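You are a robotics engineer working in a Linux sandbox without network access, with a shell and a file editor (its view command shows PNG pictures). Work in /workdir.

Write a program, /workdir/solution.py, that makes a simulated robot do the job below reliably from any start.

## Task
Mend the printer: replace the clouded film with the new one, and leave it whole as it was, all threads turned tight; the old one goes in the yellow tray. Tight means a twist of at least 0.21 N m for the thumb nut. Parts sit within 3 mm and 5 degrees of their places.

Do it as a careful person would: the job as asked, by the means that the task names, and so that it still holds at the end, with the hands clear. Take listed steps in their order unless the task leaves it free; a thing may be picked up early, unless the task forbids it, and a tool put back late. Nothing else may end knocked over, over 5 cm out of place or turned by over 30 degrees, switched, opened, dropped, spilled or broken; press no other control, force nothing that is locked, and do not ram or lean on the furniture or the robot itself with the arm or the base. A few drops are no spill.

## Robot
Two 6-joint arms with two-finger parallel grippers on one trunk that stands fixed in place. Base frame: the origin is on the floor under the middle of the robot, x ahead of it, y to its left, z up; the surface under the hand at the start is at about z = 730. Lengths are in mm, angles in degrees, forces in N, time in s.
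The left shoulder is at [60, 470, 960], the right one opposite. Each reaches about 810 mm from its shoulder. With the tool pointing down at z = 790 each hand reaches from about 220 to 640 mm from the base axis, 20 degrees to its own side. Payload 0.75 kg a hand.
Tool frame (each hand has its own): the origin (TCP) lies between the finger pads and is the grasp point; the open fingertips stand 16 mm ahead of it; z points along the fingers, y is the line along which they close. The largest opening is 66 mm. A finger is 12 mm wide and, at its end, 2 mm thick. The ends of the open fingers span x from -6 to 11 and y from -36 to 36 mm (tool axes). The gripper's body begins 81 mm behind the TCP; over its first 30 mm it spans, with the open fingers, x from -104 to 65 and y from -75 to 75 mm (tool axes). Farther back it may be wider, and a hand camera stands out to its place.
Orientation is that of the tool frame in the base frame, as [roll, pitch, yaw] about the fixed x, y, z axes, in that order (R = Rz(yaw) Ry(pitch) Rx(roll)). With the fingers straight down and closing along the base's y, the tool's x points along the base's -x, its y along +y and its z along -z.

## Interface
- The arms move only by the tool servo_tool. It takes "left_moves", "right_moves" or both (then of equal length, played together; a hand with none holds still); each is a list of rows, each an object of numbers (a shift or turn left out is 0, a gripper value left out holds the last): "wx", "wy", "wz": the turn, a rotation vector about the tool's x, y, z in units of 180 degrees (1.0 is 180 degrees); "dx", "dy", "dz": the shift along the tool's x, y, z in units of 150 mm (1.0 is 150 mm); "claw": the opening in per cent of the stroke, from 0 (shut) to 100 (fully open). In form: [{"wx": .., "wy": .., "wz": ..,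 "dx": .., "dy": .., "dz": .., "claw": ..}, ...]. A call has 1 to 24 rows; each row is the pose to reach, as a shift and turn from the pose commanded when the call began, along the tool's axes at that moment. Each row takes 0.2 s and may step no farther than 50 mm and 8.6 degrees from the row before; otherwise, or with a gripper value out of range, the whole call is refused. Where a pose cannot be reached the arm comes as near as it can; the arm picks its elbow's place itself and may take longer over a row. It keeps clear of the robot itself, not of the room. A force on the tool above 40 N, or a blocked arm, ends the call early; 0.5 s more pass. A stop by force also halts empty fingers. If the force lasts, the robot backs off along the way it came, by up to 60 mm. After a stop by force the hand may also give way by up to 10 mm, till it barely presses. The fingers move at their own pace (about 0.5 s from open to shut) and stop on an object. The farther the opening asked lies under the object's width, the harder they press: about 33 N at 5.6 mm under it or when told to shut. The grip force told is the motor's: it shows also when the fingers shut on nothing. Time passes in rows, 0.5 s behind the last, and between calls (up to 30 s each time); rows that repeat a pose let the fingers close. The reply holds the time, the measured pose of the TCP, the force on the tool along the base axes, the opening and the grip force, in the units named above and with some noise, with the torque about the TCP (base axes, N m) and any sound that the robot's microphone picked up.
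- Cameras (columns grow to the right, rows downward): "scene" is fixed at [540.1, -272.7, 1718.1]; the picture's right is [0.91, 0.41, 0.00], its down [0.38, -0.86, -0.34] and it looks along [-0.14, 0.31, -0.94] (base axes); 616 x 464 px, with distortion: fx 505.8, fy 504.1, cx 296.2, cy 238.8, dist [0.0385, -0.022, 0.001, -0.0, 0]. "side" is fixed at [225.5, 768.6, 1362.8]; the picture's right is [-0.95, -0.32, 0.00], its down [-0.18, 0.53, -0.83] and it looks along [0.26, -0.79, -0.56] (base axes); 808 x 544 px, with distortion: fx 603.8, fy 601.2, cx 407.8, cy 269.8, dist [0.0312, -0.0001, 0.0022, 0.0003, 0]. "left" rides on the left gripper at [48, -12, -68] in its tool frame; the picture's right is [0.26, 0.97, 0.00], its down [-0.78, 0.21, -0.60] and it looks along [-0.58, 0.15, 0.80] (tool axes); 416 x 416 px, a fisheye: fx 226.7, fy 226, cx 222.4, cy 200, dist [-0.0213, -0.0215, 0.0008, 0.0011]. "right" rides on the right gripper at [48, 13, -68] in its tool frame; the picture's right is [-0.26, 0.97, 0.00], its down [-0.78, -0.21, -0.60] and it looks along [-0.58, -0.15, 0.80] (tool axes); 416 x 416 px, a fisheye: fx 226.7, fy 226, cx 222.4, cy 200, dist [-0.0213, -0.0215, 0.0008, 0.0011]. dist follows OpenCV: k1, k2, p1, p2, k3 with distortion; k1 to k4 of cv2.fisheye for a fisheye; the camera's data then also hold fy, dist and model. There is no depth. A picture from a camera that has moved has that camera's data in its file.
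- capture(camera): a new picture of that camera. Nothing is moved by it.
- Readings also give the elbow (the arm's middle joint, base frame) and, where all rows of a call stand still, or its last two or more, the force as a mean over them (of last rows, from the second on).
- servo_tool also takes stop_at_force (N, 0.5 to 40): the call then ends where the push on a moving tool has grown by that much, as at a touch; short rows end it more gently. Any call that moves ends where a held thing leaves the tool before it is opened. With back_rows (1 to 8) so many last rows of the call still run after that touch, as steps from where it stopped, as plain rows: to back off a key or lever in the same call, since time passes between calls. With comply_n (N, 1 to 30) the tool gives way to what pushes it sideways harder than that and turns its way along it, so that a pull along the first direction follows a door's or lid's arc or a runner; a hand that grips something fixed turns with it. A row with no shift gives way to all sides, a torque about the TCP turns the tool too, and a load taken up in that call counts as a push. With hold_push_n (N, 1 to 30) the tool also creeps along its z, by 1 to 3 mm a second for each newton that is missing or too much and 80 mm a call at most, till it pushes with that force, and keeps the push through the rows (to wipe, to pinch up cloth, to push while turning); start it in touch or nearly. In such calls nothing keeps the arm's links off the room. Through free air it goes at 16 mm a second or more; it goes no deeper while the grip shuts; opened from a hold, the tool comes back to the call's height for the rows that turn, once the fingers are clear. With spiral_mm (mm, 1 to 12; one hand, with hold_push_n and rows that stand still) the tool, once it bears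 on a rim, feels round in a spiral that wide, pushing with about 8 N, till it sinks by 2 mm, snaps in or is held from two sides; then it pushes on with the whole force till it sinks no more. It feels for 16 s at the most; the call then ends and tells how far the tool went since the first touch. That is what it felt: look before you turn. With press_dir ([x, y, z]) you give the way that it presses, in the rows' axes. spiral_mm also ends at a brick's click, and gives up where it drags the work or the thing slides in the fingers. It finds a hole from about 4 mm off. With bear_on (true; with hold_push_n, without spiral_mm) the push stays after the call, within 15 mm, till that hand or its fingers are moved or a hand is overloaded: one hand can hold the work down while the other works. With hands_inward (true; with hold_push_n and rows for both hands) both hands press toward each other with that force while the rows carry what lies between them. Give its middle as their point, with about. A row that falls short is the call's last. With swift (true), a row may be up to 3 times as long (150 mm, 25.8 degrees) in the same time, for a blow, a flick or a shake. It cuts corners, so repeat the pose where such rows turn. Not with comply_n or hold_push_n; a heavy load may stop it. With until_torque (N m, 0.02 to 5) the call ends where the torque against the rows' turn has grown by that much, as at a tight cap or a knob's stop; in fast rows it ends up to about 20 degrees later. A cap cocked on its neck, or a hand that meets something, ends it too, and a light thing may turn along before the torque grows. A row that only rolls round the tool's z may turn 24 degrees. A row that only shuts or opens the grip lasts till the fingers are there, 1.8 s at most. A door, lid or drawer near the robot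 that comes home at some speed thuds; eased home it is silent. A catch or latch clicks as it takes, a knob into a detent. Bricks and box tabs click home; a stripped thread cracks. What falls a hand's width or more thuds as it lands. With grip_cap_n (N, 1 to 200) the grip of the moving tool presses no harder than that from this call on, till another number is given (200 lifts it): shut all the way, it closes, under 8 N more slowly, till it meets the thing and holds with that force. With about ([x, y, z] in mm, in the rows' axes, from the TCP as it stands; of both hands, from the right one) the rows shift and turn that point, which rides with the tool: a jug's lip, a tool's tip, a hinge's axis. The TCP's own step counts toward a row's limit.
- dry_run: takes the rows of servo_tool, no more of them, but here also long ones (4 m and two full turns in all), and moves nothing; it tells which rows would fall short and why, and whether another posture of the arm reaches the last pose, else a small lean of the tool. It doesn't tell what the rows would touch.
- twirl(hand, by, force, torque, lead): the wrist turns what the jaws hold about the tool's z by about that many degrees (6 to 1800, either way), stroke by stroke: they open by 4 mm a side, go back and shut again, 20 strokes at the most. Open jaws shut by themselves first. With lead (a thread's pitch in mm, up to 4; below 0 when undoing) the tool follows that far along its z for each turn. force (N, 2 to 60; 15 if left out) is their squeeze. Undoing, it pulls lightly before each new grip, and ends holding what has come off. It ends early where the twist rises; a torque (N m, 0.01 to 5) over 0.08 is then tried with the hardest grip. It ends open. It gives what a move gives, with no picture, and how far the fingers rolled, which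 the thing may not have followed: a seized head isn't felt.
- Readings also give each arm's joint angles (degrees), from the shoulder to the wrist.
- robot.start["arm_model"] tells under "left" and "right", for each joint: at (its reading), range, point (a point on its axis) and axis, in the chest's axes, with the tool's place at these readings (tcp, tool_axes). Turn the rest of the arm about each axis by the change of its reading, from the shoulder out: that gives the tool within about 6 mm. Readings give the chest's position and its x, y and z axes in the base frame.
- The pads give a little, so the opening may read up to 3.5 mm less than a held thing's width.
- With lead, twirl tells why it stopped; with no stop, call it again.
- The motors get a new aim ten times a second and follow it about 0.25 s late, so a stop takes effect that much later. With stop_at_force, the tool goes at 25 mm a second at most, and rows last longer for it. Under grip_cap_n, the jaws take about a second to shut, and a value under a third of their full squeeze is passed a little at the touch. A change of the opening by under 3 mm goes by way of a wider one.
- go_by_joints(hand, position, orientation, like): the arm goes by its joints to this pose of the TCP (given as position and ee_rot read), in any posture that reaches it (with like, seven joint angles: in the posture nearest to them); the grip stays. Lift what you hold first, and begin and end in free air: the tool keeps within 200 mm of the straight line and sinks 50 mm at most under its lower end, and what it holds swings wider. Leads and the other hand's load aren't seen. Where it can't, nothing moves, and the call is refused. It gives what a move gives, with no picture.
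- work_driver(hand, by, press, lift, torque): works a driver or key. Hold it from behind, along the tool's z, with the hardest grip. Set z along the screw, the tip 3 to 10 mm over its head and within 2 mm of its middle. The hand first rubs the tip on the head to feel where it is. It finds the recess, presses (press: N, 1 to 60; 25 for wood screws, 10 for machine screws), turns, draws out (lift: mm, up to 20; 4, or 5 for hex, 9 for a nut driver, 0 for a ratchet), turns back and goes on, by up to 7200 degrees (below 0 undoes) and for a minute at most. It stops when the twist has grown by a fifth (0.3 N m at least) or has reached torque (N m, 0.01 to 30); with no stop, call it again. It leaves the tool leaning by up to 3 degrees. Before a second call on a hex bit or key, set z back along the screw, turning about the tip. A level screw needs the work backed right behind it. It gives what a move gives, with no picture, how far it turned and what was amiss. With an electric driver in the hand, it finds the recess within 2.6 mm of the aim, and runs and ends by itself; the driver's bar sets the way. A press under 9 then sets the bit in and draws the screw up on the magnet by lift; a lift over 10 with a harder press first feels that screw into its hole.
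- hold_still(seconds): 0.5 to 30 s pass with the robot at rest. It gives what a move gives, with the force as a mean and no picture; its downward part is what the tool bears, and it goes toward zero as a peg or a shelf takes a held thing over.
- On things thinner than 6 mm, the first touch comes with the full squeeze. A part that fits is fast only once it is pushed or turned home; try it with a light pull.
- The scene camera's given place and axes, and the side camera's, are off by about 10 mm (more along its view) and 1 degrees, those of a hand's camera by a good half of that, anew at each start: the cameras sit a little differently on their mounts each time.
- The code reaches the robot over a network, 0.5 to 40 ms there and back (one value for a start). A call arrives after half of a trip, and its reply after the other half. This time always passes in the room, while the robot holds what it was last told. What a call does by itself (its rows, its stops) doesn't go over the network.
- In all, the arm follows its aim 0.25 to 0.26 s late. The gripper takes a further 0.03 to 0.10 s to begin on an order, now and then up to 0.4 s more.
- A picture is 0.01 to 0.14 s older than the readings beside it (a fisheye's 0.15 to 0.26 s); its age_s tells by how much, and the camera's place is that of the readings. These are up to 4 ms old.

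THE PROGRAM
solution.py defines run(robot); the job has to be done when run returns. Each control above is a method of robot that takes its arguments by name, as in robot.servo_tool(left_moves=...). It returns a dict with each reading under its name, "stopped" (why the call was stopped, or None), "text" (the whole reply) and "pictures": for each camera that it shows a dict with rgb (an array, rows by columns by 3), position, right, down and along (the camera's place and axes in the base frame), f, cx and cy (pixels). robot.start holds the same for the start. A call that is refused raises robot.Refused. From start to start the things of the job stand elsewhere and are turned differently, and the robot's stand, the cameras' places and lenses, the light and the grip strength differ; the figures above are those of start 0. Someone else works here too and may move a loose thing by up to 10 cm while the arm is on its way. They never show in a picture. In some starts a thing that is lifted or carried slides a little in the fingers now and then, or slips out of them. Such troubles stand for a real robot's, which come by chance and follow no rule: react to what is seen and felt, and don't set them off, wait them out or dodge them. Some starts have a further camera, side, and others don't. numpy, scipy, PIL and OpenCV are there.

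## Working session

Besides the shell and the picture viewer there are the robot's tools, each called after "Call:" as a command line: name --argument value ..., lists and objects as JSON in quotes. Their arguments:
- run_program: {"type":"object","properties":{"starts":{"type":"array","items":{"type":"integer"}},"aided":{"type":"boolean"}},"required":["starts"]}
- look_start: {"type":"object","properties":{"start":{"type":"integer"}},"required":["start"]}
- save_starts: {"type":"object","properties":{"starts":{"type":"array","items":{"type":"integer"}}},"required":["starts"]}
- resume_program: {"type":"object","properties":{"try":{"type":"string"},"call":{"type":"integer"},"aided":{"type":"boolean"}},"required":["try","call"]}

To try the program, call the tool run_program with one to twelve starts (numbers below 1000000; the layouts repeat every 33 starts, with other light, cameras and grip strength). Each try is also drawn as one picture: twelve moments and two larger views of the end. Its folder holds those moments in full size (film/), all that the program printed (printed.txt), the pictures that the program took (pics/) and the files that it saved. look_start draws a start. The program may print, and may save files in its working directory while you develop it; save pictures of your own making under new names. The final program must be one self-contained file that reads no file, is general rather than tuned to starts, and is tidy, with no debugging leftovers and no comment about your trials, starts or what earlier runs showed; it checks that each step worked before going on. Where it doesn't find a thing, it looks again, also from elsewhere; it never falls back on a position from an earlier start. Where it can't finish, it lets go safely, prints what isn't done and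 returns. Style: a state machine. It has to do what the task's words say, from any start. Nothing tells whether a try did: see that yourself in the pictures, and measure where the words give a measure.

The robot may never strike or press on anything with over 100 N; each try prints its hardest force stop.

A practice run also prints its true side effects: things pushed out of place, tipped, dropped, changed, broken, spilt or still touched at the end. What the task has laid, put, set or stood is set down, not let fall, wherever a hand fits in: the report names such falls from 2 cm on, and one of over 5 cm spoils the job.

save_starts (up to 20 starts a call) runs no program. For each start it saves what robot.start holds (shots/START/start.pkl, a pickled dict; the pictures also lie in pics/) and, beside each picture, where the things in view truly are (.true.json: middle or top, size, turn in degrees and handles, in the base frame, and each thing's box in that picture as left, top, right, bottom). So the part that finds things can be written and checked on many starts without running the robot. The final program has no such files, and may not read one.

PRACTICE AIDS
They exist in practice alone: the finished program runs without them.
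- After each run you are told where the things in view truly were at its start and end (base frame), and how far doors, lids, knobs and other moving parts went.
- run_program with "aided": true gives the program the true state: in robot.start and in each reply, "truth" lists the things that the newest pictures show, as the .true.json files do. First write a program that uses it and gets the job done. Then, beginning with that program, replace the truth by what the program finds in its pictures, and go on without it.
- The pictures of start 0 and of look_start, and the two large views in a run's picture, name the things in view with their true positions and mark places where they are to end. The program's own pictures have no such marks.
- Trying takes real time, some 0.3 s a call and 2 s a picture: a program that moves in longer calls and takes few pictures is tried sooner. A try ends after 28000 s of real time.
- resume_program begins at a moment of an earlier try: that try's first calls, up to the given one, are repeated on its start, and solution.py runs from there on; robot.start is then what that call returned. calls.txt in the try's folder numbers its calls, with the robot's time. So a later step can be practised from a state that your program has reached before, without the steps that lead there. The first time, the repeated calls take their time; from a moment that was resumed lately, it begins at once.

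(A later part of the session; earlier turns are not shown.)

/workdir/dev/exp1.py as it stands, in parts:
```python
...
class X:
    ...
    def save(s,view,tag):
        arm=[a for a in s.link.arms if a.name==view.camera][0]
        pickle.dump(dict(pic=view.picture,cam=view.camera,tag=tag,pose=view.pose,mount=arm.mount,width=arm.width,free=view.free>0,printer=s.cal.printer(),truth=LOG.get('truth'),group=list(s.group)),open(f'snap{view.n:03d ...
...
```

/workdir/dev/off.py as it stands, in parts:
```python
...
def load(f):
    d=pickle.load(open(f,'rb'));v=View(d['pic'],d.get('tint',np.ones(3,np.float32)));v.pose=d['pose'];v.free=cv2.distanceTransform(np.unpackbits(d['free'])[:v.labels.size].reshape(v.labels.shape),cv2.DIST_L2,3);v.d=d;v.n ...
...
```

Call:
run_program --starts '[700,701,702,703,704,705,706,707,708,709,710,711]'

```text
start 700: the program ran to its end; ended at 847 s after 576 calls; force stops 0; side effects: none; picture: runs/040_start700/film.png
truly, at the start (base frame, mm): new film middle [383.0, -190.0, 740.0], turned -9.0 degrees; vat frame middle [433.0, 75.0, 809.0], turned -90.0 degrees; thumb nut middle [433.0, 161.0, 832.0], turned -90.0 degrees; thumb nut middle [433.0, -11.0, 832.0], turned -90.0 degrees; clouded film middle [423.0, 75.0, 800.0], turned -90.0 degrees; yellow tray top [405.0, 325.0, 734.0], turned -90.0 degrees; small printer middle [455.0, 75.0, 837.0], turned -90.0 degrees; yellow tray middle [405.0, 325.0, 742.0], turned -90.0 degrees
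truly, at the end (base frame, mm): new film middle [422.0, 75.0, 800.0], turned -90.0 degrees; vat frame middle [432.0, 75.0, 809.0], turned -90.0 degrees; thumb nut middle [433.0, 160.0, 832.0], turned -117.0 degrees; thumb nut middle [432.0, -12.0, 832.0], turned 27.0 degrees; clouded film middle [414.0, 327.0, 744.0], turned 0.0 degrees; yellow tray top [405.0, 325.0, 734.0], turned -90.0 degrees; deckhouse middle [460.0, -498.0, 747.0], turned -95.0 degrees; magnet tin middle [455.0, 610.0, 738.0], turned -98.0 degrees; printed van middle [335.0, 615.0, 739.0], turned 10.0 degrees; towing winch middle [550.0, -535.0, 744.0], turned -80.0 degrees; towing bollard middle [545.0, -455.0, 743.0], turned -98.0 degrees; yellow tray middle [405.0, 325.0, 742.0], turned -90.0 degrees; brown parts box right side middle [383.0, 716.0, 731.0], turned to 0.0 degrees (shut 90.0, open 0.0); brown parts box right back ear middle [467.0, 716.0, 731.0], turned to 0.0 degrees (shut 90.0, open 0.0); brown parts box right lid wing middle [549.0, 727.0, 731.0], turned to 0.0 degrees (shut 90.0, open 0.0)
truly, parts that move: brown parts box right side turns from 90 (shut) to 0 (open) degrees: 0 at the start, 0 to 0 on the way, 0 at the end; brown parts box right back ear turns from 90 (shut) to 0 (open) degrees: 0 at the start, 0 to 0 on the way, 0 at the end; brown parts box right front ear turns from 90 (shut) to 0 (open) degrees: -0 at the start, -0 to -0 on the way, -0 at the end; brown parts box right lid wing turns from 90 (shut) to 0 (open) degrees: 0 at the start, 0 to 0 on the way, 0 at the end
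The new film is in, both thumb nuts are tight, and the clouded film lies in the tray.

start 701: the program ran to its end; ended at 680 s after 476 calls; force stops 1, the hardest at 40 N; side effects: none; picture: runs/040_start701/film.png
truly, at the start (base frame, mm): new film middle [387.0, -224.0, 740.0], turned 73.0 degrees; vat frame middle [433.0, 25.0, 809.0], turned -90.0 degrees; thumb nut middle [433.0, 111.0, 832.0], turned -90.0 degrees; thumb nut middle [433.0, -61.0, 832.0], turned -90.0 degrees; clouded film middle [423.0, 25.0, 800.0], turned -90.0 degrees; yellow tray top [405.0, 275.0, 734.0], turned -90.0 degrees; small printer middle [455.0, 25.0, 837.0], turned -90.0 degrees; yellow tray middle [405.0, 275.0, 742.0], turned -90.0 degrees; vat film leaflet middle [708.0, 288.0, 863.0], turned -92.0 degrees
truly, at the end (base frame, mm): new film middle [423.0, 26.0, 800.0], turned -90.0 degrees; vat frame middle [432.0, 24.0, 809.0], turned -90.0 degrees; thumb nut middle [433.0, 111.0, 832.0], turned 129.0 degrees; thumb nut middle [433.0, -61.0, 832.0], turned -166.0 degrees; clouded film middle [409.0, 277.0, 744.0], turned -1.0 degrees; yellow tray top [405.0, 275.0, 734.0], turned -90.0 degrees; deckhouse middle [460.0, -548.0, 747.0], turned -95.0 degrees; magnet tin middle [455.0, 560.0, 738.0], turned -98.0 degrees; ballast block middle [380.0, -575.0, 739.0], turned -82.0 degrees; printed van middle [335.0, 565.0, 739.0], turned 10.0 degrees; towing bollard middle [545.0, -505.0, 743.0], turned -98.0 degrees; towing winch middle [550.0, -585.0, 744.0], turned -80.0 degrees; brown parts box right side middle [383.0, 666.0, 731.0], turned to 0.0 degrees (shut 90.0, open 0.0); brown parts box right back ear middle [467.0,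 666.0, 731.0], turned to 0.0 degrees (shut 90.0, open 0.0); brown parts box right front ear middle [297.0, 666.0, 731.0], turned to -0.0 degrees (shut 90.0, open 0.0); yellow tray middle [405.0, 275.0, 742.0], turned -90.0 degrees
truly, parts that move: brown parts box right side turns from 90 (shut) to 0 (open) degrees: 0 at the start, 0 to 0 on the way, 0 at the end; brown parts box right back ear turns from 90 (shut) to 0 (open) degrees: 0 at the start, 0 to 0 on the way, 0 at the end; brown parts box right front ear turns from 90 (shut) to 0 (open) degrees: -0 at the start, -0 to -0 on the way, -0 at the end; brown parts box right lid wing turns from 90 (shut) to 0 (open) degrees: 0 at the start, 0 to 0 on the way, 0 at the end; brown parts box back wall turns from 90 (shut) to 0 (open) degrees: -0 at the start, -0 to -0 on the way, -0 at the end
pick: stopped in row 4 (right hand): the force on the tool passed its limit at 40 N (the readings are from after the stop); the commanded pose is now the measured one
The new film is in, both thumb nuts are tight, and the clouded film lies in the tray.

start 702: the program ran to its end; ended at 651 s after 445 calls; force stops 1, the hardest at 40 N; side effects: none; picture: runs/040_start702/film.png
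truly, at the start (base frame, mm): new film middle [473.0, -336.0, 740.0], turned -20.0 degrees; vat frame middle [383.0, -75.0, 809.0], turned -90.0 degrees; thumb nut middle [383.0, 11.0, 832.0], turned -90.0 degrees; thumb nut middle [383.0, -161.0, 832.0], turned -90.0 degrees; clouded film middle [373.0, -75.0, 800.0], turned -90.0 degrees; yellow tray top [355.0, 175.0, 734.0], turned -90.0 degrees; small printer middle [405.0, -75.0, 837.0], turned -90.0 degrees; yellow tray middle [355.0, 175.0, 742.0], turned -90.0 degrees; vat film leaflet middle [666.0, 99.0, 863.0], turned -106.0 degrees; sealed resin bottle middle [740.0, -300.0, 822.0], turned -98.0 degrees; towing bollard middle [495.0, -605.0, 743.0], turned -98.0 degrees
truly, at the end (base frame, mm): new film middle [373.0, -74.0, 800.0], turned -90.0 degrees; vat frame middle [383.0, -74.0, 809.0], turned -90.0 degrees; thumb nut middle [184.0, 88.0, 740.0], turned -60.0 degrees; thumb nut middle [383.0, -161.0, 832.0], turned 78.0 degrees; clouded film middle [358.0, 178.0, 744.0], turned 0.0 degrees; yellow tray top [355.0, 175.0, 734.0], turned -90.0 degrees; magnet tin middle [405.0, 460.0, 738.0], turned -98.0 degrees; brown parts box right back ear middle [417.0, 566.0, 731.0], turned to 0.0 degrees (shut 90.0, open 0.0); printed van middle [285.0, 465.0, 739.0], turned 10.0 degrees; brown parts box right side middle [333.0, 566.0, 731.0], turned to 0.0 degrees (shut 90.0, open 0.0); deckhouse middle [410.0, -648.0, 747.0], turned -95.0 degrees; towing bollard middle [495.0, -605.0, 743.0], turned -98.0 degrees; brown parts box right lid wing middle [499.0, 577.0, 731.0], turned to 0.0 degrees (shut 90.0, open 0.0); brown parts box right front ear middle [247.0, 566.0, 731.0], turned to -0.0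 degrees (shut 90.0, open 0.0); ballast block middle [330.0, -675.0, 739.0], turned -82.0 degrees; brown parts box back wall middle [418.0, 670.0, 731.0], turned to -0.0 degrees (shut 90.0, open 0.0)
truly, parts that move: brown parts box right back ear turns from 90 (shut) to 0 (open) degrees: 0 at the start, 0 to 0 on the way, 0 at the end; brown parts box right side turns from 90 (shut) to 0 (open) degrees: 0 at the start, 0 to 0 on the way, 0 at the end; brown parts box right lid wing turns from 90 (shut) to 0 (open) degrees: 0 at the start, 0 to 0 on the way, 0 at the end; brown parts box right front ear turns from 90 (shut) to 0 (open) degrees: -0 at the start, -0 to -0 on the way, -0 at the end; brown parts box back wall turns from 90 (shut) to 0 (open) degrees: -0 at the start, -0 to -0 on the way, -0 at the end; brown parts box lid turns from 90 (shut) to 0 (open) degrees: -0 at the start, -0 to -0 on the way, -0 at the end
pick: stopped in row 4 (left hand): the force on the tool passed its limit at 40 N (the readings are from after the stop); the commanded pose is now the measured one
pick: the left thumb nut has moved
pick: there is no way to move the left thumb nut
pick: there is no way to move the left thumb nut
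pick: there is no way to move the left thumb nut
pick: there is no way to move the left thumb nut
pick: there is no way to move the left thumb nut
pick: there is no way to move the left thumb nut
pick: there is no way to move the left thumb nut
pick: there is no way to move the left thumb nut
The printer is not mended.
Not done: the left thumb nut is not screwed on tight.
Not done: the right thumb nut is not screwed on tight.

start 703: the program ran to its end; ended at 919 s after 647 calls; force stops 0; side effects: none; picture: runs/040_start703/film.png
truly, at the start (base frame, mm): new film middle [412.0, -337.0, 740.0], turned 29.0 degrees; vat frame middle [483.0, -75.0, 809.0], turned -90.0 degrees; thumb nut middle [483.0, 11.0, 832.0], turned -90.0 degrees; thumb nut middle [483.0, -161.0, 832.0], turned -90.0 degrees; clouded film middle [473.0, -75.0, 800.0], turned -90.0 degrees; yellow tray top [455.0, 175.0, 734.0], turned -90.0 degrees; small printer middle [505.0, -75.0, 837.0], turned -90.0 degrees; yellow tray middle [455.0, 175.0, 742.0], turned -90.0 degrees
truly, at the end (base frame, mm): new film middle [471.0, -74.0, 800.0], turned -90.0 degrees; vat frame middle [482.0, -74.0, 809.0], turned -90.0 degrees; thumb nut middle [482.0, 12.0, 832.0], turned -78.0 degrees; thumb nut middle [483.0, -160.0, 832.0], turned 72.0 degrees; clouded film middle [461.0, 178.0, 744.0], turned -1.0 degrees; yellow tray top [455.0, 175.0, 734.0], turned -90.0 degrees; printed van middle [385.0, 465.0, 739.0], turned 10.0 degrees; brown parts box right front ear middle [347.0, 566.0, 731.0], turned to -0.0 degrees (shut 90.0, open 0.0); brown parts box right side middle [433.0, 566.0, 731.0], turned to 0.0 degrees (shut 90.0, open 0.0); magnet tin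 middle [505.0, 460.0, 738.0], turned -98.0 degrees; brown parts box right back ear middle [517.0, 566.0, 731.0], turned to 0.0 degrees (shut 90.0, open 0.0); deckhouse middle [510.0, -648.0, 747.0], turned -95.0 degrees; ballast block middle [430.0, -675.0, 739.0], turned -82.0 degrees; brown parts box inner wall middle [298.0, 670.0, 731.0], turned to 0.0 degrees (shut 90.0, open 0.0); towing bollard middle [595.0, -605.0, 743.0], turned -98.0 degrees; brown parts box back wall middle [518.0, 670.0, 731.0], turned to -0.0 degrees (shut 90.0, open 0.0)
truly, parts that move: brown parts box right side turns from 90 (shut) to 0 (open) degrees: 0 at the start, 0 to 0 on the way, 0 at the end; brown parts box right front ear turns from 90 (shut) to 0 (open) degrees: -0 at the start, -0 to -0 on the way, -0 at the end; brown parts box right back ear turns from 90 (shut) to 0 (open) degrees: 0 at the start, 0 to 0 on the way, 0 at the end; brown parts box front wall turns from 90 (shut) to 0 (open) degrees: -0 at the start, -0 to -0 on the way, -0 at the end; brown parts box wall top turns from 90 (shut) to 0 (open) degrees: -0 at the start, -0 to -0 on the way, -0 at the end; brown parts box inner wall turns from 90 (shut) to 0 (open) degrees: 0 at the start, 0 to 0 on the way, 0 at the end; brown parts box back wall turns from 90 (shut) to 0 (open) degrees: -0 at the start, -0 to -0 on the way, -0 at the end; brown parts box right lid wing turns from 90 (shut) to 0 (open) degrees: 0 at the start, 0 to 0 on the way, 0 at the end
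The new film is in, both thumb nuts are tight, and the clouded film lies in the tray.

start 704: the program ran to its end; ended at 646 s after 441 calls; force stops 0; side effects: none; picture: runs/040_start704/film.png
truly, at the start (base frame, mm): new film middle [373.0, -285.0, 740.0], turned 30.0 degrees; vat frame middle [433.0, 25.0, 809.0], turned -90.0 degrees; thumb nut middle [433.0, 111.0, 832.0], turned -90.0 degrees; thumb nut middle [433.0, -61.0, 832.0], turned -90.0 degrees; clouded film middle [423.0, 25.0, 800.0], turned -90.0 degrees; yellow tray top [405.0, 275.0, 734.0], turned -90.0 degrees; small printer middle [455.0, 25.0, 837.0], turned -90.0 degrees; yellow tray middle [405.0, 275.0, 742.0], turned -90.0 degrees
truly, at the end (base frame, mm): new film middle [422.0, 27.0, 800.0], turned -90.0 degrees; vat frame middle [432.0, 26.0, 809.0], turned -90.0 degrees; thumb nut middle [432.0, 112.0, 832.0], turned 128.0 degrees; thumb nut middle [432.0, -60.0, 832.0], turned 73.0 degrees; clouded film middle [413.0, 276.0, 744.0], turned -1.0 degrees; yellow tray top [405.0, 275.0, 734.0], turned -90.0 degrees; deckhouse middle [460.0, -548.0, 747.0], turned -95.0 degrees; ballast block middle [380.0, -575.0, 739.0], turned -82.0 degrees; magnet tin middle [455.0, 560.0, 738.0], turned -98.0 degrees; printed van middle [335.0, 565.0, 739.0], turned 10.0 degrees; towing bollard middle [545.0, -505.0, 743.0], turned -98.0 degrees; towing winch middle [550.0, -585.0, 744.0], turned -80.0 degrees; brown parts box right side middle [383.0, 666.0, 731.0], turned to 0.0 degrees (shut 90.0, open 0.0); brown parts box right back ear middle [467.0, 666.0, 731.0], turned to 0.0 degrees (shut 90.0, open 0.0); brown parts box right front ear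 middle [297.0, 666.0, 731.0], turned to -0.0 degrees (shut 90.0, open 0.0); yellow tray middle [405.0, 275.0, 742.0], turned -90.0 degrees
truly, parts that move: brown parts box right side turns from 90 (shut) to 0 (open) degrees: 0 at the start, 0 to 0 on the way, 0 at the end; brown parts box right back ear turns from 90 (shut) to 0 (open) degrees: 0 at the start, 0 to 0 on the way, 0 at the end; brown parts box right front ear turns from 90 (shut) to 0 (open) degrees: -0 at the start, -0 to -0 on the way, -0 at the end; brown parts box right lid wing turns from 90 (shut) to 0 (open) degrees: 0 at the start, 0 to 0 on the way, 0 at the end; brown parts box back wall turns from 90 (shut) to 0 (open) degrees: -0 at the start, -0 to -0 on the way, -0 at the end
pick: the new film has moved
The new film is in, both thumb nuts are tight, and the clouded film lies in the tray.

start 705: the program ran to its end; ended at 595 s after 410 calls; force stops 0; side effects: none; picture: runs/040_start705/film.png
truly, at the start (base frame, mm): new film middle [515.0, -232.0, 740.0], turned -87.0 degrees; vat frame middle [433.0, -25.0, 809.0], turned -90.0 degrees; thumb nut middle [433.0, 61.0, 832.0], turned -90.0 degrees; thumb nut middle [433.0, -111.0, 832.0], turned -90.0 degrees; clouded film middle [423.0, -25.0, 800.0], turned -90.0 degrees; yellow tray top [405.0, 225.0, 734.0], turned -90.0 degrees; small printer middle [455.0, -25.0, 837.0], turned -90.0 degrees; yellow tray middle [405.0, 225.0, 742.0], turned -90.0 degrees; vat film leaflet middle [697.0, 191.0, 863.0], turned -95.0 degrees
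truly, at the end (base frame, mm): new film middle [422.0, -24.0, 800.0], turned -90.0 degrees; vat frame middle [432.0, -24.0, 809.0], turned -90.0 degrees; thumb nut middle [433.0, 61.0, 832.0], turned -141.0 degrees; thumb nut middle [433.0, -111.0, 832.0], turned -52.0 degrees; clouded film middle [412.0, 225.0, 744.0], turned 0.0 degrees; yellow tray top [405.0, 225.0, 734.0], turned -90.0 degrees; magnet tin middle [455.0, 510.0, 738.0], turned -98.0 degrees; printed van middle [335.0, 515.0, 739.0], turned 10.0 degrees; deckhouse middle [460.0, -598.0, 747.0], turned -95.0 degrees; ballast block middle [380.0, -625.0, 739.0], turned -82.0 degrees; brown parts box right side middle [383.0, 616.0, 731.0], turned to 0.0 degrees (shut 90.0, open 0.0); brown parts box right back ear middle [467.0, 616.0, 731.0], turned to 0.0 degrees (shut 90.0, open 0.0); towing bollard middle [545.0, -555.0, 743.0], turned -98.0 degrees; brown parts box right front ear middle [297.0, 616.0, 731.0], turned to -0.0 degrees (shut 90.0, open 0.0); towing winch middle [550.0, -635.0, 744.0], turned -80.0 degrees; brown parts box right lid wing middle [549.0, 627.0, 731.0], turned to 0.0 degrees (shut 90.0, open 0.0)
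truly, parts that move: brown parts box right side turns from 90 (shut) to 0 (open) degrees: 0 at the start, 0 to 0 on the way, 0 at the end; brown parts box right back ear turns from 90 (shut) to 0 (open) degrees: 0 at the start, 0 to 0 on the way, 0 at the end; brown parts box right front ear turns from 90 (shut) to 0 (open) degrees: -0 at the start, -0 to -0 on the way, -0 at the end; brown parts box right lid wing turns from 90 (shut) to 0 (open) degrees: 0 at the start, 0 to 0 on the way, 0 at the end; brown parts box back wall turns from 90 (shut) to 0 (open) degrees: -0 at the start, -0 to -0 on the way, -0 at the end; brown parts box front wall turns from 90 (shut) to 0 (open) degrees: -0 at the start, -0 to -0 on the way, -0 at the end
The new film is in, both thumb nuts are tight, and the clouded film lies in the tray.

start 706: the program ran to its end; ended at 639 s after 429 calls; force stops 0; side effects: none; picture: runs/040_start706/film.png
truly, at the start (base frame, mm): new film middle [533.0, -339.0, 740.0], turned 79.0 degrees; vat frame middle [433.0, -125.0, 809.0], turned -90.0 degrees; thumb nut middle [433.0, -39.0, 832.0], turned -90.0 degrees; thumb nut middle [433.0, -211.0, 832.0], turned -90.0 degrees; clouded film middle [423.0, -125.0, 800.0], turned -90.0 degrees; yellow tray top [405.0, 125.0, 734.0], turned -90.0 degrees; yellow tray middle [405.0, 125.0, 742.0], turned -90.0 degrees; small printer middle [455.0, -125.0, 837.0], turned -90.0 degrees; vat film leaflet middle [725.0, 132.0, 863.0], turned -98.0 degrees
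truly, at the end (base frame, mm): new film middle [423.0, -124.0, 800.0], turned -90.0 degrees; vat frame middle [434.0, -125.0, 809.0], turned -90.0 degrees; thumb nut middle [433.0, -39.0, 832.0], turned 77.0 degrees; thumb nut middle [432.0, -211.0, 832.0], turned -176.0 degrees; clouded film middle [408.0, 132.0, 744.0], turned 0.0 degrees; yellow tray top [405.0, 125.0, 734.0], turned -90.0 degrees; brown parts box right side middle [383.0, 516.0, 731.0], turned to 0.0 degrees (shut 90.0, open 0.0); brown parts box right back ear middle [467.0, 516.0, 731.0], turned to 0.0 degrees (shut 90.0, open 0.0); magnet tin middle [455.0, 410.0, 738.0], turned -98.0 degrees; printed van middle [335.0, 415.0, 739.0], turned 10.0 degrees; brown parts box right front ear middle [296.0, 516.0, 731.0], turned to -0.0 degrees (shut 90.0, open 0.0); brown parts box middle [383.0, 620.0, 731.0], turned -90.0 degrees; brown parts box back wall middle [467.0, 620.0, 731.0], turned to -0.0 degrees (shut 90.0, open 0.0); brown parts box right lid wing middle [549.0, 527.0, 731.0], turned to 0.0 degrees (shut 90.0, open 0.0); brown parts box front wall middle [299.0, 620.0, 731.0], turned to -0.0 degrees (shut 90.0, open 0.0); deckhouse middle [460.0, -698.0, 747.0], turned -95.0 degrees
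truly, parts that move: brown parts box right side turns from 90 (shut) to 0 (open) degrees: 0 at the start, 0 to 0 on the way, 0 at the end; brown parts box right back ear turns from 90 (shut) to 0 (open) degrees: 0 at the start, 0 to 0 on the way, 0 at the end; brown parts box right front ear turns from 90 (shut) to 0 (open) degrees: -0 at the start, -0 to -0 on the way, -0 at the end; brown parts box back wall turns from 90 (shut) to 0 (open) degrees: -0 at the start, -0 to -0 on the way, -0 at the end; brown parts box right lid wing turns from 90 (shut) to 0 (open) degrees: 0 at the start, 0 to 0 on the way, 0 at the end; brown parts box front wall turns from 90 (shut) to 0 (open) degrees: -0 at the start, -0 to -0 on the way, -0 at the end; brown parts box wall top turns from 90 (shut) to 0 (open) degrees: -0 at the start, -0 to -0 on the way, -0 at the end
The new film is in, both thumb nuts are tight, and the clouded film lies in the tray.

start 707: the program ran to its end; ended at 621 s after 433 calls; force stops 0; side effects: none; picture: runs/040_start707/film.png
truly, at the start (base frame, mm): new film middle [426.0, -343.0, 740.0], turned -93.0 degrees; vat frame middle [433.0, -25.0, 809.0], turned -90.0 degrees; thumb nut middle [433.0, 61.0, 832.0], turned -90.0 degrees; thumb nut middle [433.0, -111.0, 832.0], turned -90.0 degrees; clouded film middle [423.0, -25.0, 800.0], turned -90.0 degrees; yellow tray top [405.0, 225.0, 734.0], turned -90.0 degrees; small printer middle [455.0, -25.0, 837.0], turned -90.0 degrees; yellow tray middle [405.0, 225.0, 742.0], turned -90.0 degrees; vat film leaflet middle [712.0, 203.0, 863.0], turned -79.0 degrees
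truly, at the end (base frame, mm): new film middle [423.0, -24.0, 800.0], turned -90.0 degrees; vat frame middle [432.0, -25.0, 809.0], turned -90.0 degrees; thumb nut middle [433.0, 61.0, 832.0], turned 100.0 degrees; thumb nut middle [433.0, -111.0, 832.0], turned 44.0 degrees; clouded film middle [413.0, 228.0, 744.0], turned 0.0 degrees; yellow tray top [405.0, 225.0, 734.0], turned -90.0 degrees; printed van middle [335.0, 515.0, 739.0], turned 10.0 degrees; magnet tin middle [455.0, 510.0, 738.0], turned -98.0 degrees; deckhouse middle [460.0, -598.0, 747.0], turned -95.0 degrees; brown parts box right side middle [383.0, 616.0, 731.0], turned to 0.0 degrees (shut 90.0, open 0.0); ballast block middle [380.0, -625.0, 739.0], turned -82.0 degrees; towing bollard middle [545.0, -555.0, 743.0], turned -98.0 degrees; brown parts box right back ear middle [467.0, 616.0, 731.0], turned to 0.0 degrees (shut 90.0, open 0.0); brown parts box right front ear middle [297.0, 616.0, 731.0], turned to -0.0 degrees (shut 90.0, open 0.0); towing winch middle [550.0, -635.0, 744.0], turned -80.0 degrees; brown parts box right lid wing middle [549.0, 627.0, 731.0], turned to 0.0 degrees (shut 90.0, open 0.0)
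truly, parts that move: brown parts box right side turns from 90 (shut) to 0 (open) degrees: 0 at the start, 0 to 0 on the way, 0 at the end; brown parts box right back ear turns from 90 (shut) to 0 (open) degrees: 0 at the start, 0 to 0 on the way, 0 at the end; brown parts box right front ear turns from 90 (shut) to 0 (open) degrees: -0 at the start, -0 to -0 on the way, -0 at the end; brown parts box right lid wing turns from 90 (shut) to 0 (open) degrees: 0 at the start, 0 to 0 on the way, 0 at the end; brown parts box back wall turns from 90 (shut) to 0 (open) degrees: -0 at the start, -0 to -0 on the way, -0 at the end; brown parts box front wall turns from 90 (shut) to 0 (open) degrees: -0 at the start, -0 to -0 on the way, -0 at the end; brown parts box lid turns from 90 (shut) to 0 (open) degrees: -0 at the start, -0 to -0 on the way, -0 at the end
pick: the left thumb nut has moved
The new film is in, both thumb nuts are tight, and the clouded film lies in the tray.

start 708: the program ran to its end; ended at 664 s after 446 calls; force stops 0; side effects: none; picture: runs/040_start708/film.png
truly, at the start (base frame, mm): new film middle [309.0, -314.0, 740.0], turned 130.0 degrees; vat frame middle [383.0, -25.0, 809.0], turned -90.0 degrees; thumb nut middle [383.0, 61.0, 832.0], turned -90.0 degrees; thumb nut middle [383.0, -111.0, 832.0], turned -90.0 degrees; clouded film middle [373.0, -25.0, 800.0], turned -90.0 degrees; yellow tray top [355.0, 225.0, 734.0], turned -90.0 degrees; small printer middle [405.0, -25.0, 837.0], turned -90.0 degrees; yellow tray middle [355.0, 225.0, 742.0], turned -90.0 degrees
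truly, at the end (base frame, mm): new film middle [373.0, -24.0, 800.0], turned -90.0 degrees; vat frame middle [383.0, -26.0, 809.0], turned -90.0 degrees; thumb nut middle [383.0, 61.0, 832.0], turned 15.0 degrees; thumb nut middle [383.0, -111.0, 832.0], turned 71.0 degrees; clouded film middle [357.0, 228.0, 744.0], turned 0.0 degrees; yellow tray top [355.0, 225.0, 734.0], turned -90.0 degrees; magnet tin middle [405.0, 510.0, 738.0], turned -98.0 degrees; deckhouse middle [410.0, -598.0, 747.0], turned -95.0 degrees; printed van middle [285.0, 515.0, 739.0], turned 10.0 degrees; towing bollard middle [495.0, -555.0, 743.0], turned -98.0 degrees; brown parts box right back ear middle [417.0, 616.0, 731.0], turned to 0.0 degrees (shut 90.0, open 0.0); brown parts box right side middle [333.0, 616.0, 731.0], turned to 0.0 degrees (shut 90.0, open 0.0); towing winch middle [500.0, -635.0, 744.0], turned -80.0 degrees; brown parts box right lid wing middle [499.0, 627.0, 731.0], turned to 0.0 degrees (shut 90.0, open 0.0); brown parts box right front ear middle [246.0, 616.0, 731.0], turned to -0.0 degrees (shut 90.0, open 0.0); brown parts box back wall middle [417.0, 720.0, 731.0], turned to -0.0 degrees (shut 90.0, open 0.0)
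truly, parts that move: brown parts box right back ear turns from 90 (shut) to 0 (open) degrees: 0 at the start, 0 to 0 on the way, 0 at the end; brown parts box right side turns from 90 (shut) to 0 (open) degrees: 0 at the start, 0 to 0 on the way, 0 at the end; brown parts box right lid wing turns from 90 (shut) to 0 (open) degrees: 0 at the start, 0 to 0 on the way, 0 at the end; brown parts box right front ear turns from 90 (shut) to 0 (open) degrees: -0 at the start, -0 to -0 on the way, -0 at the end; brown parts box back wall turns from 90 (shut) to 0 (open) degrees: -0 at the start, -0 to -0 on the way, -0 at the end; brown parts box lid turns from 90 (shut) to 0 (open) degrees: -0 at the start, -0 to -0 on the way, -0 at the end
The new film is in, both thumb nuts are tight, and the clouded film lies in the tray.

start 709: the program ran to its end; ended at 849 s after 582 calls; force stops 0; side effects: none; picture: runs/040_start709/film.png
truly, at the start (base frame, mm): new film middle [388.0, -398.0, 740.0], turned 74.0 degrees; vat frame middle [433.0, -75.0, 809.0], turned -90.0 degrees; thumb nut middle [433.0, 11.0, 832.0], turned -90.0 degrees; thumb nut middle [433.0, -161.0, 832.0], turned -90.0 degrees; clouded film middle [423.0, -75.0, 800.0], turned -90.0 degrees; yellow tray top [405.0, 175.0, 734.0], turned -90.0 degrees; yellow tray middle [405.0, 175.0, 742.0], turned -90.0 degrees; small printer middle [455.0, -75.0, 837.0], turned -90.0 degrees; vat film leaflet middle [693.0, 227.0, 863.0], turned -96.0 degrees
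truly, at the end (base frame, mm): new film middle [421.0, -73.0, 800.0], turned -88.0 degrees; vat frame middle [431.0, -72.0, 809.0], turned -88.0 degrees; thumb nut middle [428.0, 13.0, 832.0], turned 3.0 degrees; thumb nut middle [433.0, -159.0, 832.0], turned -172.0 degrees; clouded film middle [408.0, 172.0, 744.0], turned -180.0 degrees; yellow tray top [405.0, 175.0, 734.0], turned -90.0 degrees; magnet tin middle [455.0, 460.0, 738.0], turned -98.0 degrees; printed van middle [335.0, 465.0, 739.0], turned 10.0 degrees; brown parts box right side middle [383.0, 566.0, 731.0], turned to 0.0 degrees (shut 90.0, open 0.0); brown parts box right back ear middle [467.0, 566.0, 731.0], turned to 0.0 degrees (shut 90.0, open 0.0); brown parts box right front ear middle [296.0, 566.0, 731.0], turned to -0.0 degrees (shut 90.0, open 0.0); deckhouse middle [460.0, -648.0, 747.0], turned -95.0 degrees; ballast block middle [380.0, -675.0, 739.0], turned -82.0 degrees; towing bollard middle [545.0, -605.0, 743.0], turned -98.0 degrees; brown parts box right lid wing middle [549.0, 577.0, 731.0], turned to 0.0 degrees (shut 90.0, open 0.0); brown parts box middle [383.0, 670.0, 731.0], turned -90.0 degrees
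truly, parts that move: brown parts box right side turns from 90 (shut) to 0 (open) degrees: 0 at the start, 0 to 0 on the way, 0 at the end; brown parts box right back ear turns from 90 (shut) to 0 (open) degrees: 0 at the start, 0 to 0 on the way, 0 at the end; brown parts box right front ear turns from 90 (shut) to 0 (open) degrees: -0 at the start, -0 to -0 on the way, -0 at the end; brown parts box right lid wing turns from 90 (shut) to 0 (open) degrees: 0 at the start, 0 to 0 on the way, 0 at the end; brown parts box back wall turns from 90 (shut) to 0 (open) degrees: -0 at the start, -0 to -0 on the way, -0 at the end; brown parts box front wall turns from 90 (shut) to 0 (open) degrees: -0 at the start, -0 to -0 on the way, -0 at the end
pick: the frame has moved
The new film is in, both thumb nuts are tight, and the clouded film lies in the tray.

start 710: the program ran to its end; ended at 609 s after 414 calls; force stops 0; side effects: none; picture: runs/040_start710/film.png
truly, at the start (base frame, mm): new film middle [357.0, -146.0, 740.0], turned -4.0 degrees; vat frame middle [383.0, 25.0, 809.0], turned -90.0 degrees; thumb nut middle [383.0, 111.0, 832.0], turned -90.0 degrees; thumb nut middle [383.0, -61.0, 832.0], turned -90.0 degrees; clouded film middle [373.0, 25.0, 800.0], turned -90.0 degrees; yellow tray top [355.0, 275.0, 734.0], turned -90.0 degrees; yellow tray middle [355.0, 275.0, 742.0], turned -90.0 degrees; small printer middle [405.0, 25.0, 837.0], turned -90.0 degrees; vat film leaflet middle [664.0, 214.0, 863.0], turned -97.0 degrees; magnet tin middle [405.0, 560.0, 738.0], turned -98.0 degrees; printed van middle [285.0, 565.0, 739.0], turned 10.0 degrees
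truly, at the end (base frame, mm): new film middle [372.0, 24.0, 800.0], turned -90.0 degrees; vat frame middle [383.0, 26.0, 809.0], turned -90.0 degrees; thumb nut middle [383.0, 111.0, 832.0], turned 40.0 degrees; thumb nut middle [383.0, -61.0, 832.0], turned -11.0 degrees; clouded film middle [360.0, 275.0, 744.0], turned 0.0 degrees; yellow tray top [355.0, 275.0, 734.0], turned -90.0 degrees; deckhouse middle [410.0, -548.0, 747.0], turned -95.0 degrees; magnet tin middle [405.0, 560.0, 738.0], turned -98.0 degrees; ballast block middle [330.0, -575.0, 739.0], turned -82.0 degrees; towing bollard middle [495.0, -505.0, 743.0], turned -98.0 degrees; towing winch middle [500.0, -585.0, 744.0], turned -80.0 degrees; printed van middle [285.0, 565.0, 739.0], turned 10.0 degrees; brown parts box right back ear middle [417.0, 666.0, 731.0], turned to 0.0 degrees (shut 90.0, open 0.0); brown parts box right side middle [333.0, 666.0, 731.0], turned to 0.0 degrees (shut 90.0, open 0.0); brown parts box right lid wing middle [499.0, 677.0, 731.0], turned to 0.0 degrees (shut 90.0, open 0.0); brown parts box right front ear middle [247.0, 666.0, 731.0], turned to -0.0 degrees (shut 90.0, open 0.0)
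truly, parts that move: brown parts box right back ear turns from 90 (shut) to 0 (open) degrees: 0 at the start, 0 to 0 on the way, 0 at the end; brown parts box right side turns from 90 (shut) to 0 (open) degrees: 0 at the start, 0 to 0 on the way, 0 at the end; brown parts box right lid wing turns from 90 (shut) to 0 (open) degrees: 0 at the start, 0 to 0 on the way, 0 at the end; brown parts box right front ear turns from 90 (shut) to 0 (open) degrees: -0 at the start, -0 to -0 on the way, -0 at the end; brown parts box back wall turns from 90 (shut) to 0 (open) degrees: -0 at the start, -0 to -0 on the way, -0 at the end
The new film is in, both thumb nuts are tight, and the clouded film lies in the tray.

start 711: the program ran to its end; ended at 638 s after 435 calls; force stops 0; side effects: none; picture: runs/040_start711/film.png
truly, at the start (base frame, mm): new film middle [405.0, -123.0, 740.0], turned 142.0 degrees; vat frame middle [383.0, 75.0, 809.0], turned -90.0 degrees; thumb nut middle [383.0, 161.0, 832.0], turned -90.0 degrees; thumb nut middle [383.0, -11.0, 832.0], turned -90.0 degrees; clouded film middle [373.0, 75.0, 800.0], turned -90.0 degrees; yellow tray top [355.0, 325.0, 734.0], turned -90.0 degrees; yellow tray middle [355.0, 325.0, 742.0], turned -90.0 degrees; small printer middle [405.0, 75.0, 837.0], turned -90.0 degrees; vat film leaflet middle [701.0, 342.0, 863.0], turned -84.0 degrees; magnet tin middle [405.0, 610.0, 738.0], turned -98.0 degrees; printed van middle [285.0, 615.0, 739.0], turned 10.0 degrees
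truly, at the end (base frame, mm): new film middle [373.0, 76.0, 800.0], turned -90.0 degrees; vat frame middle [382.0, 74.0, 809.0], turned -90.0 degrees; thumb nut middle [382.0, 161.0, 832.0], turned -144.0 degrees; thumb nut middle [383.0, -11.0, 832.0], turned 24.0 degrees; clouded film middle [361.0, 327.0, 744.0], turned 0.0 degrees; yellow tray top [355.0, 325.0, 734.0], turned -90.0 degrees; deckhouse middle [410.0, -498.0, 747.0], turned -95.0 degrees; ballast block middle [330.0, -525.0, 739.0], turned -82.0 degrees; towing winch middle [500.0, -535.0, 744.0], turned -80.0 degrees; magnet tin middle [405.0, 610.0, 738.0], turned -98.0 degrees; towing bollard middle [495.0, -455.0, 743.0], turned -98.0 degrees; printed van middle [285.0, 615.0, 739.0], turned 10.0 degrees; yellow tray middle [355.0, 325.0, 742.0], turned -90.0 degrees; brown parts box right back ear middle [417.0, 716.0, 731.0], turned to 0.0 degrees (shut 90.0, open 0.0); vat film leaflet middle [701.0, 342.0, 863.0], turned -84.0 degrees; brown parts box right lid wing middle [499.0, 727.0, 731.0], turned to 0.0 degrees (shut 90.0, open 0.0)
truly, parts that move: brown parts box right back ear turns from 90 (shut) to 0 (open) degrees: 0 at the start, 0 to 0 on the way, 0 at the end; brown parts box right side turns from 90 (shut) to 0 (open) degrees: 0 at the start, 0 to 0 on the way, 0 at the end; brown parts box right lid wing turns from 90 (shut) to 0 (open) degrees: 0 at the start, 0 to 0 on the way, 0 at the end; brown parts box right front ear turns from 90 (shut) to 0 (open) degrees: -0 at the start, -0 to -0 on the way, -0 at the end
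The new film is in, both thumb nuts are tight, and the clouded film lies in the tray.
```

View /workdir/runs/040_start702/film.png

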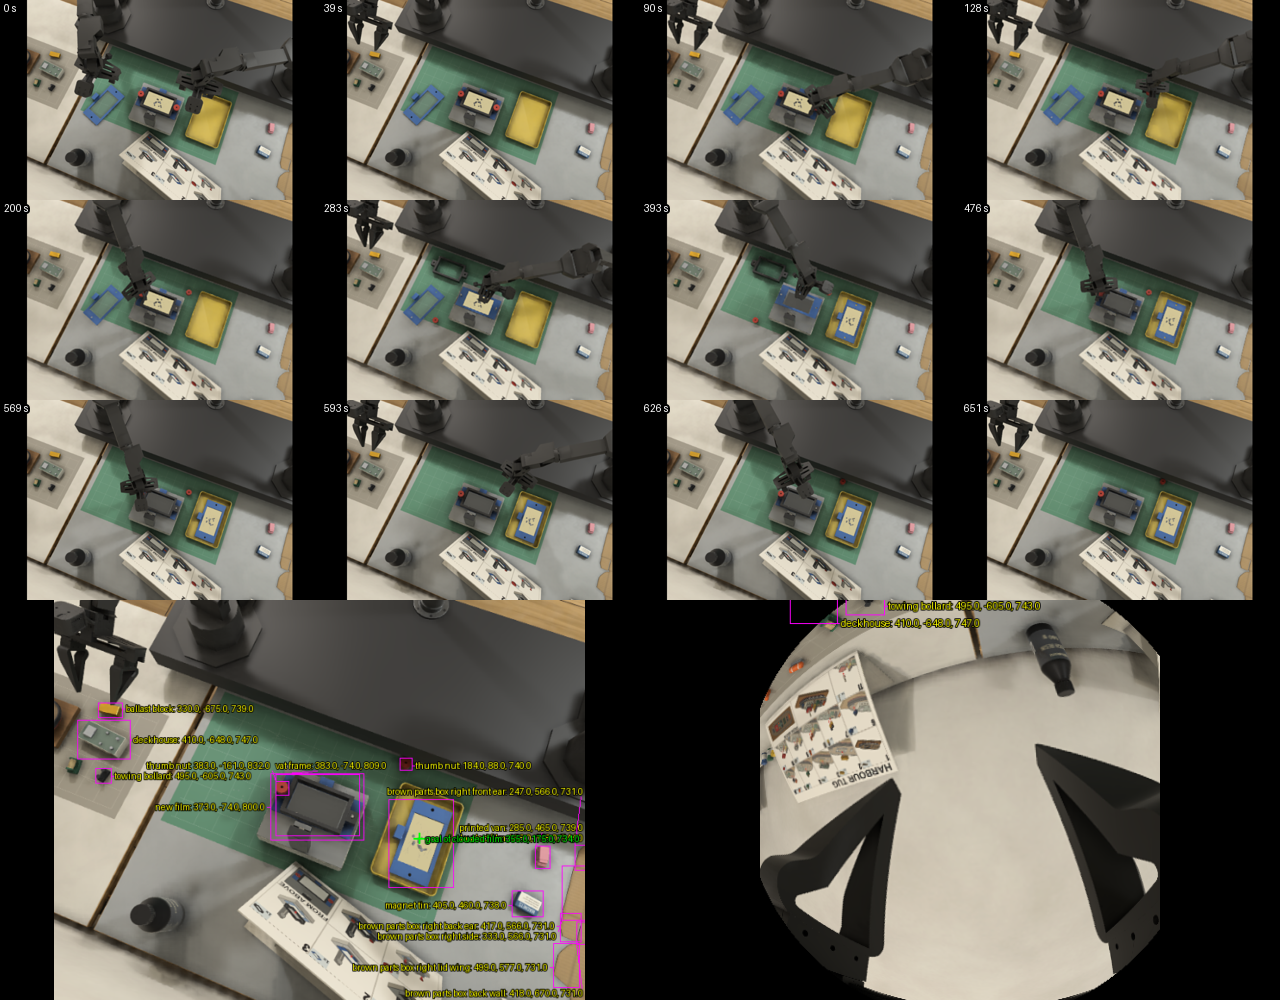

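```bash
cd /workdir; ls runs/040_start702 runs/040_start702/film; ls runs/040_start702/pics | tail -40 | tr '\n' ' '; tail -42 runs/040_start702/calls.txt | cut -c1-220; grep -n -i "stop" runs/040_start701/calls.txt | cut -c1-200
```

```text
runs/040_start702:
calls.txt
film
film.png
pics
printed.txt
solution.py

runs/040_start702/film:
00_0s.png
01_39s.png
02_90s.png
03_128s.png
04_200s.png
05_283s.png
06_393s.png
07_476s.png
08_569s.png
09_593s.png
10_626s.png
11_651s.png
402_right.json 402_right.png 408_right.json 408_right.png 414_right.json 414_right.png 419_right.json 419_right.png 430_right.json 430_right.png 431_scene.json 431_scene.png 434_left.json 434_left.png 439_scene.json 439_scene.png 444_scene.json 444_scene.png 449_scene.json 449_scene.png 454_scene.json 454_scene.png 459_scene.json 459_scene.png 461_scene.json 461_scene.png 463_left.json 463_left.png 465_left.json 465_left.png 468_right.json 468_right.png 469_scene.json 469_scene.png 474_scene.json 474_scene.png 479_scene.json 479_scene.png 484_scene.json 484_scene.png 404 591.6 s servo_tool
405 593.0 s servo_tool
406 593.0 s capture
407 595.7 s servo_tool
408 596.5 s servo_tool
409 597.2 s servo_tool
410 598.8 s servo_tool
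411 598.8 s capture
412 601.5 s servo_tool
413 602.3 s servo_tool
414 603.0 s servo_tool
415 604.6 s servo_tool
416 604.6 s capture
417 609.7 s servo_tool
418 609.7 s capture
419 613.4 s servo_tool
420 613.5 s capture
421 616.5 s servo_tool
422 616.5 s capture
423 620.8 s servo_tool
424 624.2 s servo_tool
425 624.2 s capture
426 625.6 s capture
427 628.4 s servo_tool
428 629.1 s servo_tool
429 629.9 s servo_tool
430 631.2 s servo_tool
431 631.2 s capture
432 634.0 s servo_tool
433 634.8 s servo_tool
434 635.5 s servo_tool
435 637.0 s servo_tool
436 637.1 s capture
437 639.9 s servo_tool
438 640.6 s servo_tool
439 641.4 s servo_tool
440 642.9 s servo_tool
441 642.9 s capture
442 645.7 s servo_tool
443 646.5 s servo_tool
444 648.0 s servo_tool
445 650.8 s servo_tool
```

```bash
cd /workdir && sed -n 378,404p runs/040_start702/calls.txt | tr '\n' ';'; ls runs/040_start702/pics/*.png | sed 's/.*\///' | tr '\n' ' '; cat dev/mont.py; python3 - <<'EOF'
from PIL import Image
d='runs/040_start702/pics/'
ims=[Image.open(d+n+'.png').convert('RGB') for n in ('431_scene','439_scene','434_left','463_left','465_left')]
W=Image.new('RGB',(1250,464+416))
W.paste(ims[0],(0,0));W.paste(ims[1],(620,0))
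for i in range(3): W.paste(ims[2+i],(416*i,464))
W.save('tmp/m.png')
EOF
```

```text
378 559.1 s servo_tool;379 559.9 s servo_tool;380 560.6 s servo_tool;381 561.6 s servo_tool;382 562.5 s servo_tool;383 564.7 s servo_tool;384 565.4 s servo_tool;385 566.8 s servo_tool;386 568.3 s servo_tool;387 568.4 s capture;388 568.8 s capture;389 573.6 s servo_tool;390 577.2 s servo_tool;391 577.2 s capture;392 578.3 s servo_tool;393 579.1 s servo_tool;394 580.0 s servo_tool;395 581.6 s servo_tool;396 581.6 s capture;397 584.3 s servo_tool;398 585.1 s servo_tool;399 585.8 s servo_tool;400 587.4 s servo_tool;401 587.4 s capture;402 590.1 s servo_tool;403 590.9 s servo_tool;404 591.6 s servo_tool;000_left.png 000_right.png 000_scene.png 000_side.png 004_left.png 007_left.png 011_right.png 014_right.png 015_scene.png 018_right.png 020_right.png 023_right.png 027_left.png 029_left.png 032_left.png 034_scene.png 037_left.png 039_left.png 045_left.png 051_left.png 057_left.png 065_left.png 071_left.png 077_left.png 086_left.png 089_left.png 099_left.png 100_scene.png 104_right.png 106_right.png 111_right.png 116_right.png 121_right.png 126_right.png 132_right.png 136_right.png 144_right.png 147_right.png 157_right.png 158_scene.png 160_right.png 162_right.png 175_right.png 179_right.png 190_right.png 191_scene.png 194_left.png 196_left.png 208_left.png 216_scene.png 218_scene.png 220_right.png 221_scene.png 224_left.png 226_left.png 239_left.png 241_left.png 253_left.png 254_scene.png 257_right.png 259_right.png 269_right.png 271_right.png 277_right.png 283_right.png 289_right.png 301_right.png 305_right.png 306_scene.png 308_right.png 310_right.png 319_right.png 323_right.png 329_right.png 335_right.png 346_right.png 351_right.png 352_scene.png 354_right.png 356_right.png 365_right.png 368_right.png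 375_right.png 379_right.png 383_right.png 385_right.png 388_right.png 397_right.png 402_right.png 408_right.png 414_right.png 419_right.png 430_right.png 431_scene.png 434_left.png 439_scene.png 444_scene.png 449_scene.png 454_scene.png 459_scene.png 461_scene.png 463_left.png 465_left.png 468_right.png 469_scene.png 474_scene.png 479_scene.png 484_scene.png import sys,pickle,glob,cv2,numpy as np
# usage: mont.py out scale cols files...
out,sc,cols=sys.argv[1],float(sys.argv[2]),int(sys.argv[3])
ims=[]
for f in sys.argv[4:]:
    im=pickle.load(open(f,'rb'))['pic']['rgb'][...,::-1].copy() if f.endswith('pkl') else cv2.imread(f)
    im=cv2.resize(im,None,fx=sc,fy=sc,interpolation=cv2.INTER_CUBIC if sc>1 else cv2.INTER_AREA)
    cv2.putText(im,f.split('/')[-1],(3,12),0,0.45,(0,255,255),1)
    ims.append(im)
H=max(i.shape[0] for i in ims);W=max(i.shape[1] for i in ims)
ims=[cv2.copyMakeBorder(i,0,H-i.shape[0],0,W-i.shape[1],0) for i in ims]
while len(ims)%cols: ims.append(ims[0]*0)
cv2.imwrite(out,np.vstack([np.hstack(ims[i:i+cols]) for i in range(0,len(ims),cols)]))
```

View /workdir/tmp/m.png

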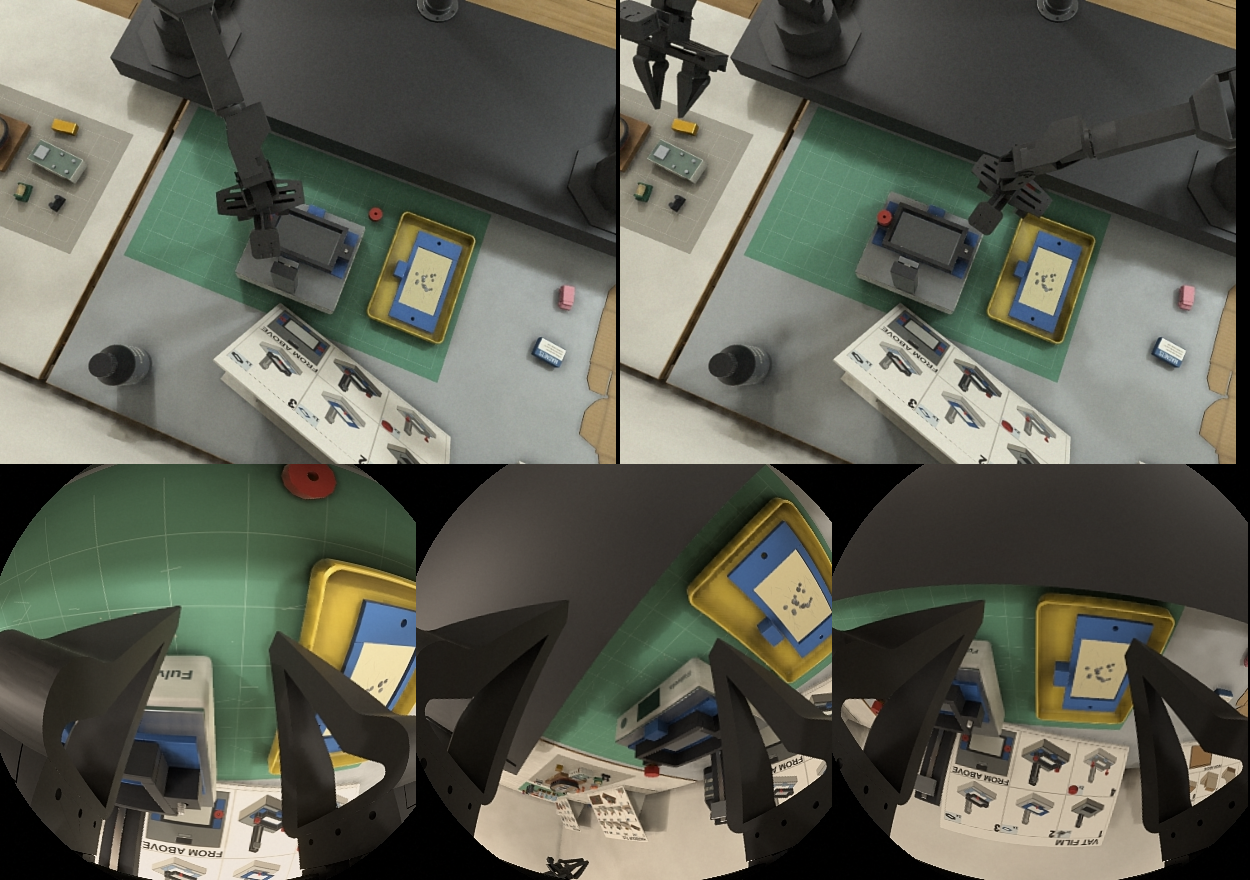

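```bash
cd /workdir && ls runs/040_start701/pics/*.png | sed 's/.*\///;s/.png//' | tr '\n' ' '; d=runs/040_start702/pics; python3 dev/mont.py tmp/m.png 1 3 $d/194_left.png $d/196_left.png $d/208_left.png $d/226_left.png $d/239_left.png $d/220_right.png; sed -n 170,200p runs/040_start702/calls.txt | tr '\n' ';'; for n in 196 208 226 239; do python3 -c "
import json;j=json.load(open('$d/${n}_left.json'));print(j['position'],j['along'])"; done
```

```text
000_left 000_right 000_scene 000_side 004_left 007_left 011_right 014_right 015_scene 017_right 020_right 022_right 026_left 029_left 031_left 034_scene 037_left 039_left 044_left 050_left 055_left 060_left 066_left 073_left 082_left 085_left 095_left 096_scene 100_right 102_right 107_right 114_right 120_right 126_right 131_right 135_right 143_right 146_right 155_right 156_scene 158_right 160_right 167_right 174_scene 176_scene 178_left 179_scene 182_right 184_right 197_right 200_right 209_right 210_scene 213_left 215_left 233_left 236_left 246_left 247_scene 250_right 252_right 256_right 260_right 265_right 271_right 274_right 286_right 290_right 291_scene 293_right 295_right 301_right 304_right 310_right 314_right 320_right 327_right 331_right 332_scene 334_right 336_right 342_right 345_right 350_right 355_right 359_right 361_right 363_right 370_right 375_right 379_right 384_right 388_right 397_right 398_scene 401_left 403_left 408_left 411_left 418_left 424_left 426_left 429_left 431_left 433_left 438_left 443_left 450_left 456_left 462_left 471_left 489_left 490_scene 493_right 495_right 511_right 512_scene 515_left 517_scene 170 284.1 s servo_tool;171 285.4 s servo_tool;172 286.8 s servo_tool;173 288.4 s servo_tool;174 289.2 s servo_tool;175 289.2 s capture;176 290.2 s servo_tool;177 291.5 s servo_tool;178 292.9 s servo_tool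;179 293.6 s servo_tool;180 294.6 s servo_tool;181 296.1 s servo_tool;182 296.9 s go_by_joints;183 296.9 s capture;184 302.9 s servo_tool;185 302.9 s capture;186 307.9 s servo_tool;187 308.0 s capture;188 309.6 s capture;189 313.9 s servo_tool;190 318.4 s servo_tool;191 318.5 s capture;192 320.6 s servo_tool;193 320.7 s capture;194 322.4 s servo_tool;195 323.4 s servo_tool;196 324.8 s servo_tool;197 326.1 s servo_tool;198 327.4 s servo_tool;199 328.8 s servo_tool;200 330.3 s servo_tool;[340.6, -99.6, 908.5] [-0.1582, 0.4445, -0.8816]
[340.5, -99.2, 912.9] [-0.1582, 0.4478, -0.88]
[321.7, -9.9, 893.3] [0.0842, -0.7077, -0.7015]
[321.6, -9.9, 928.4] [0.0872, -0.7125, -0.6964]
```

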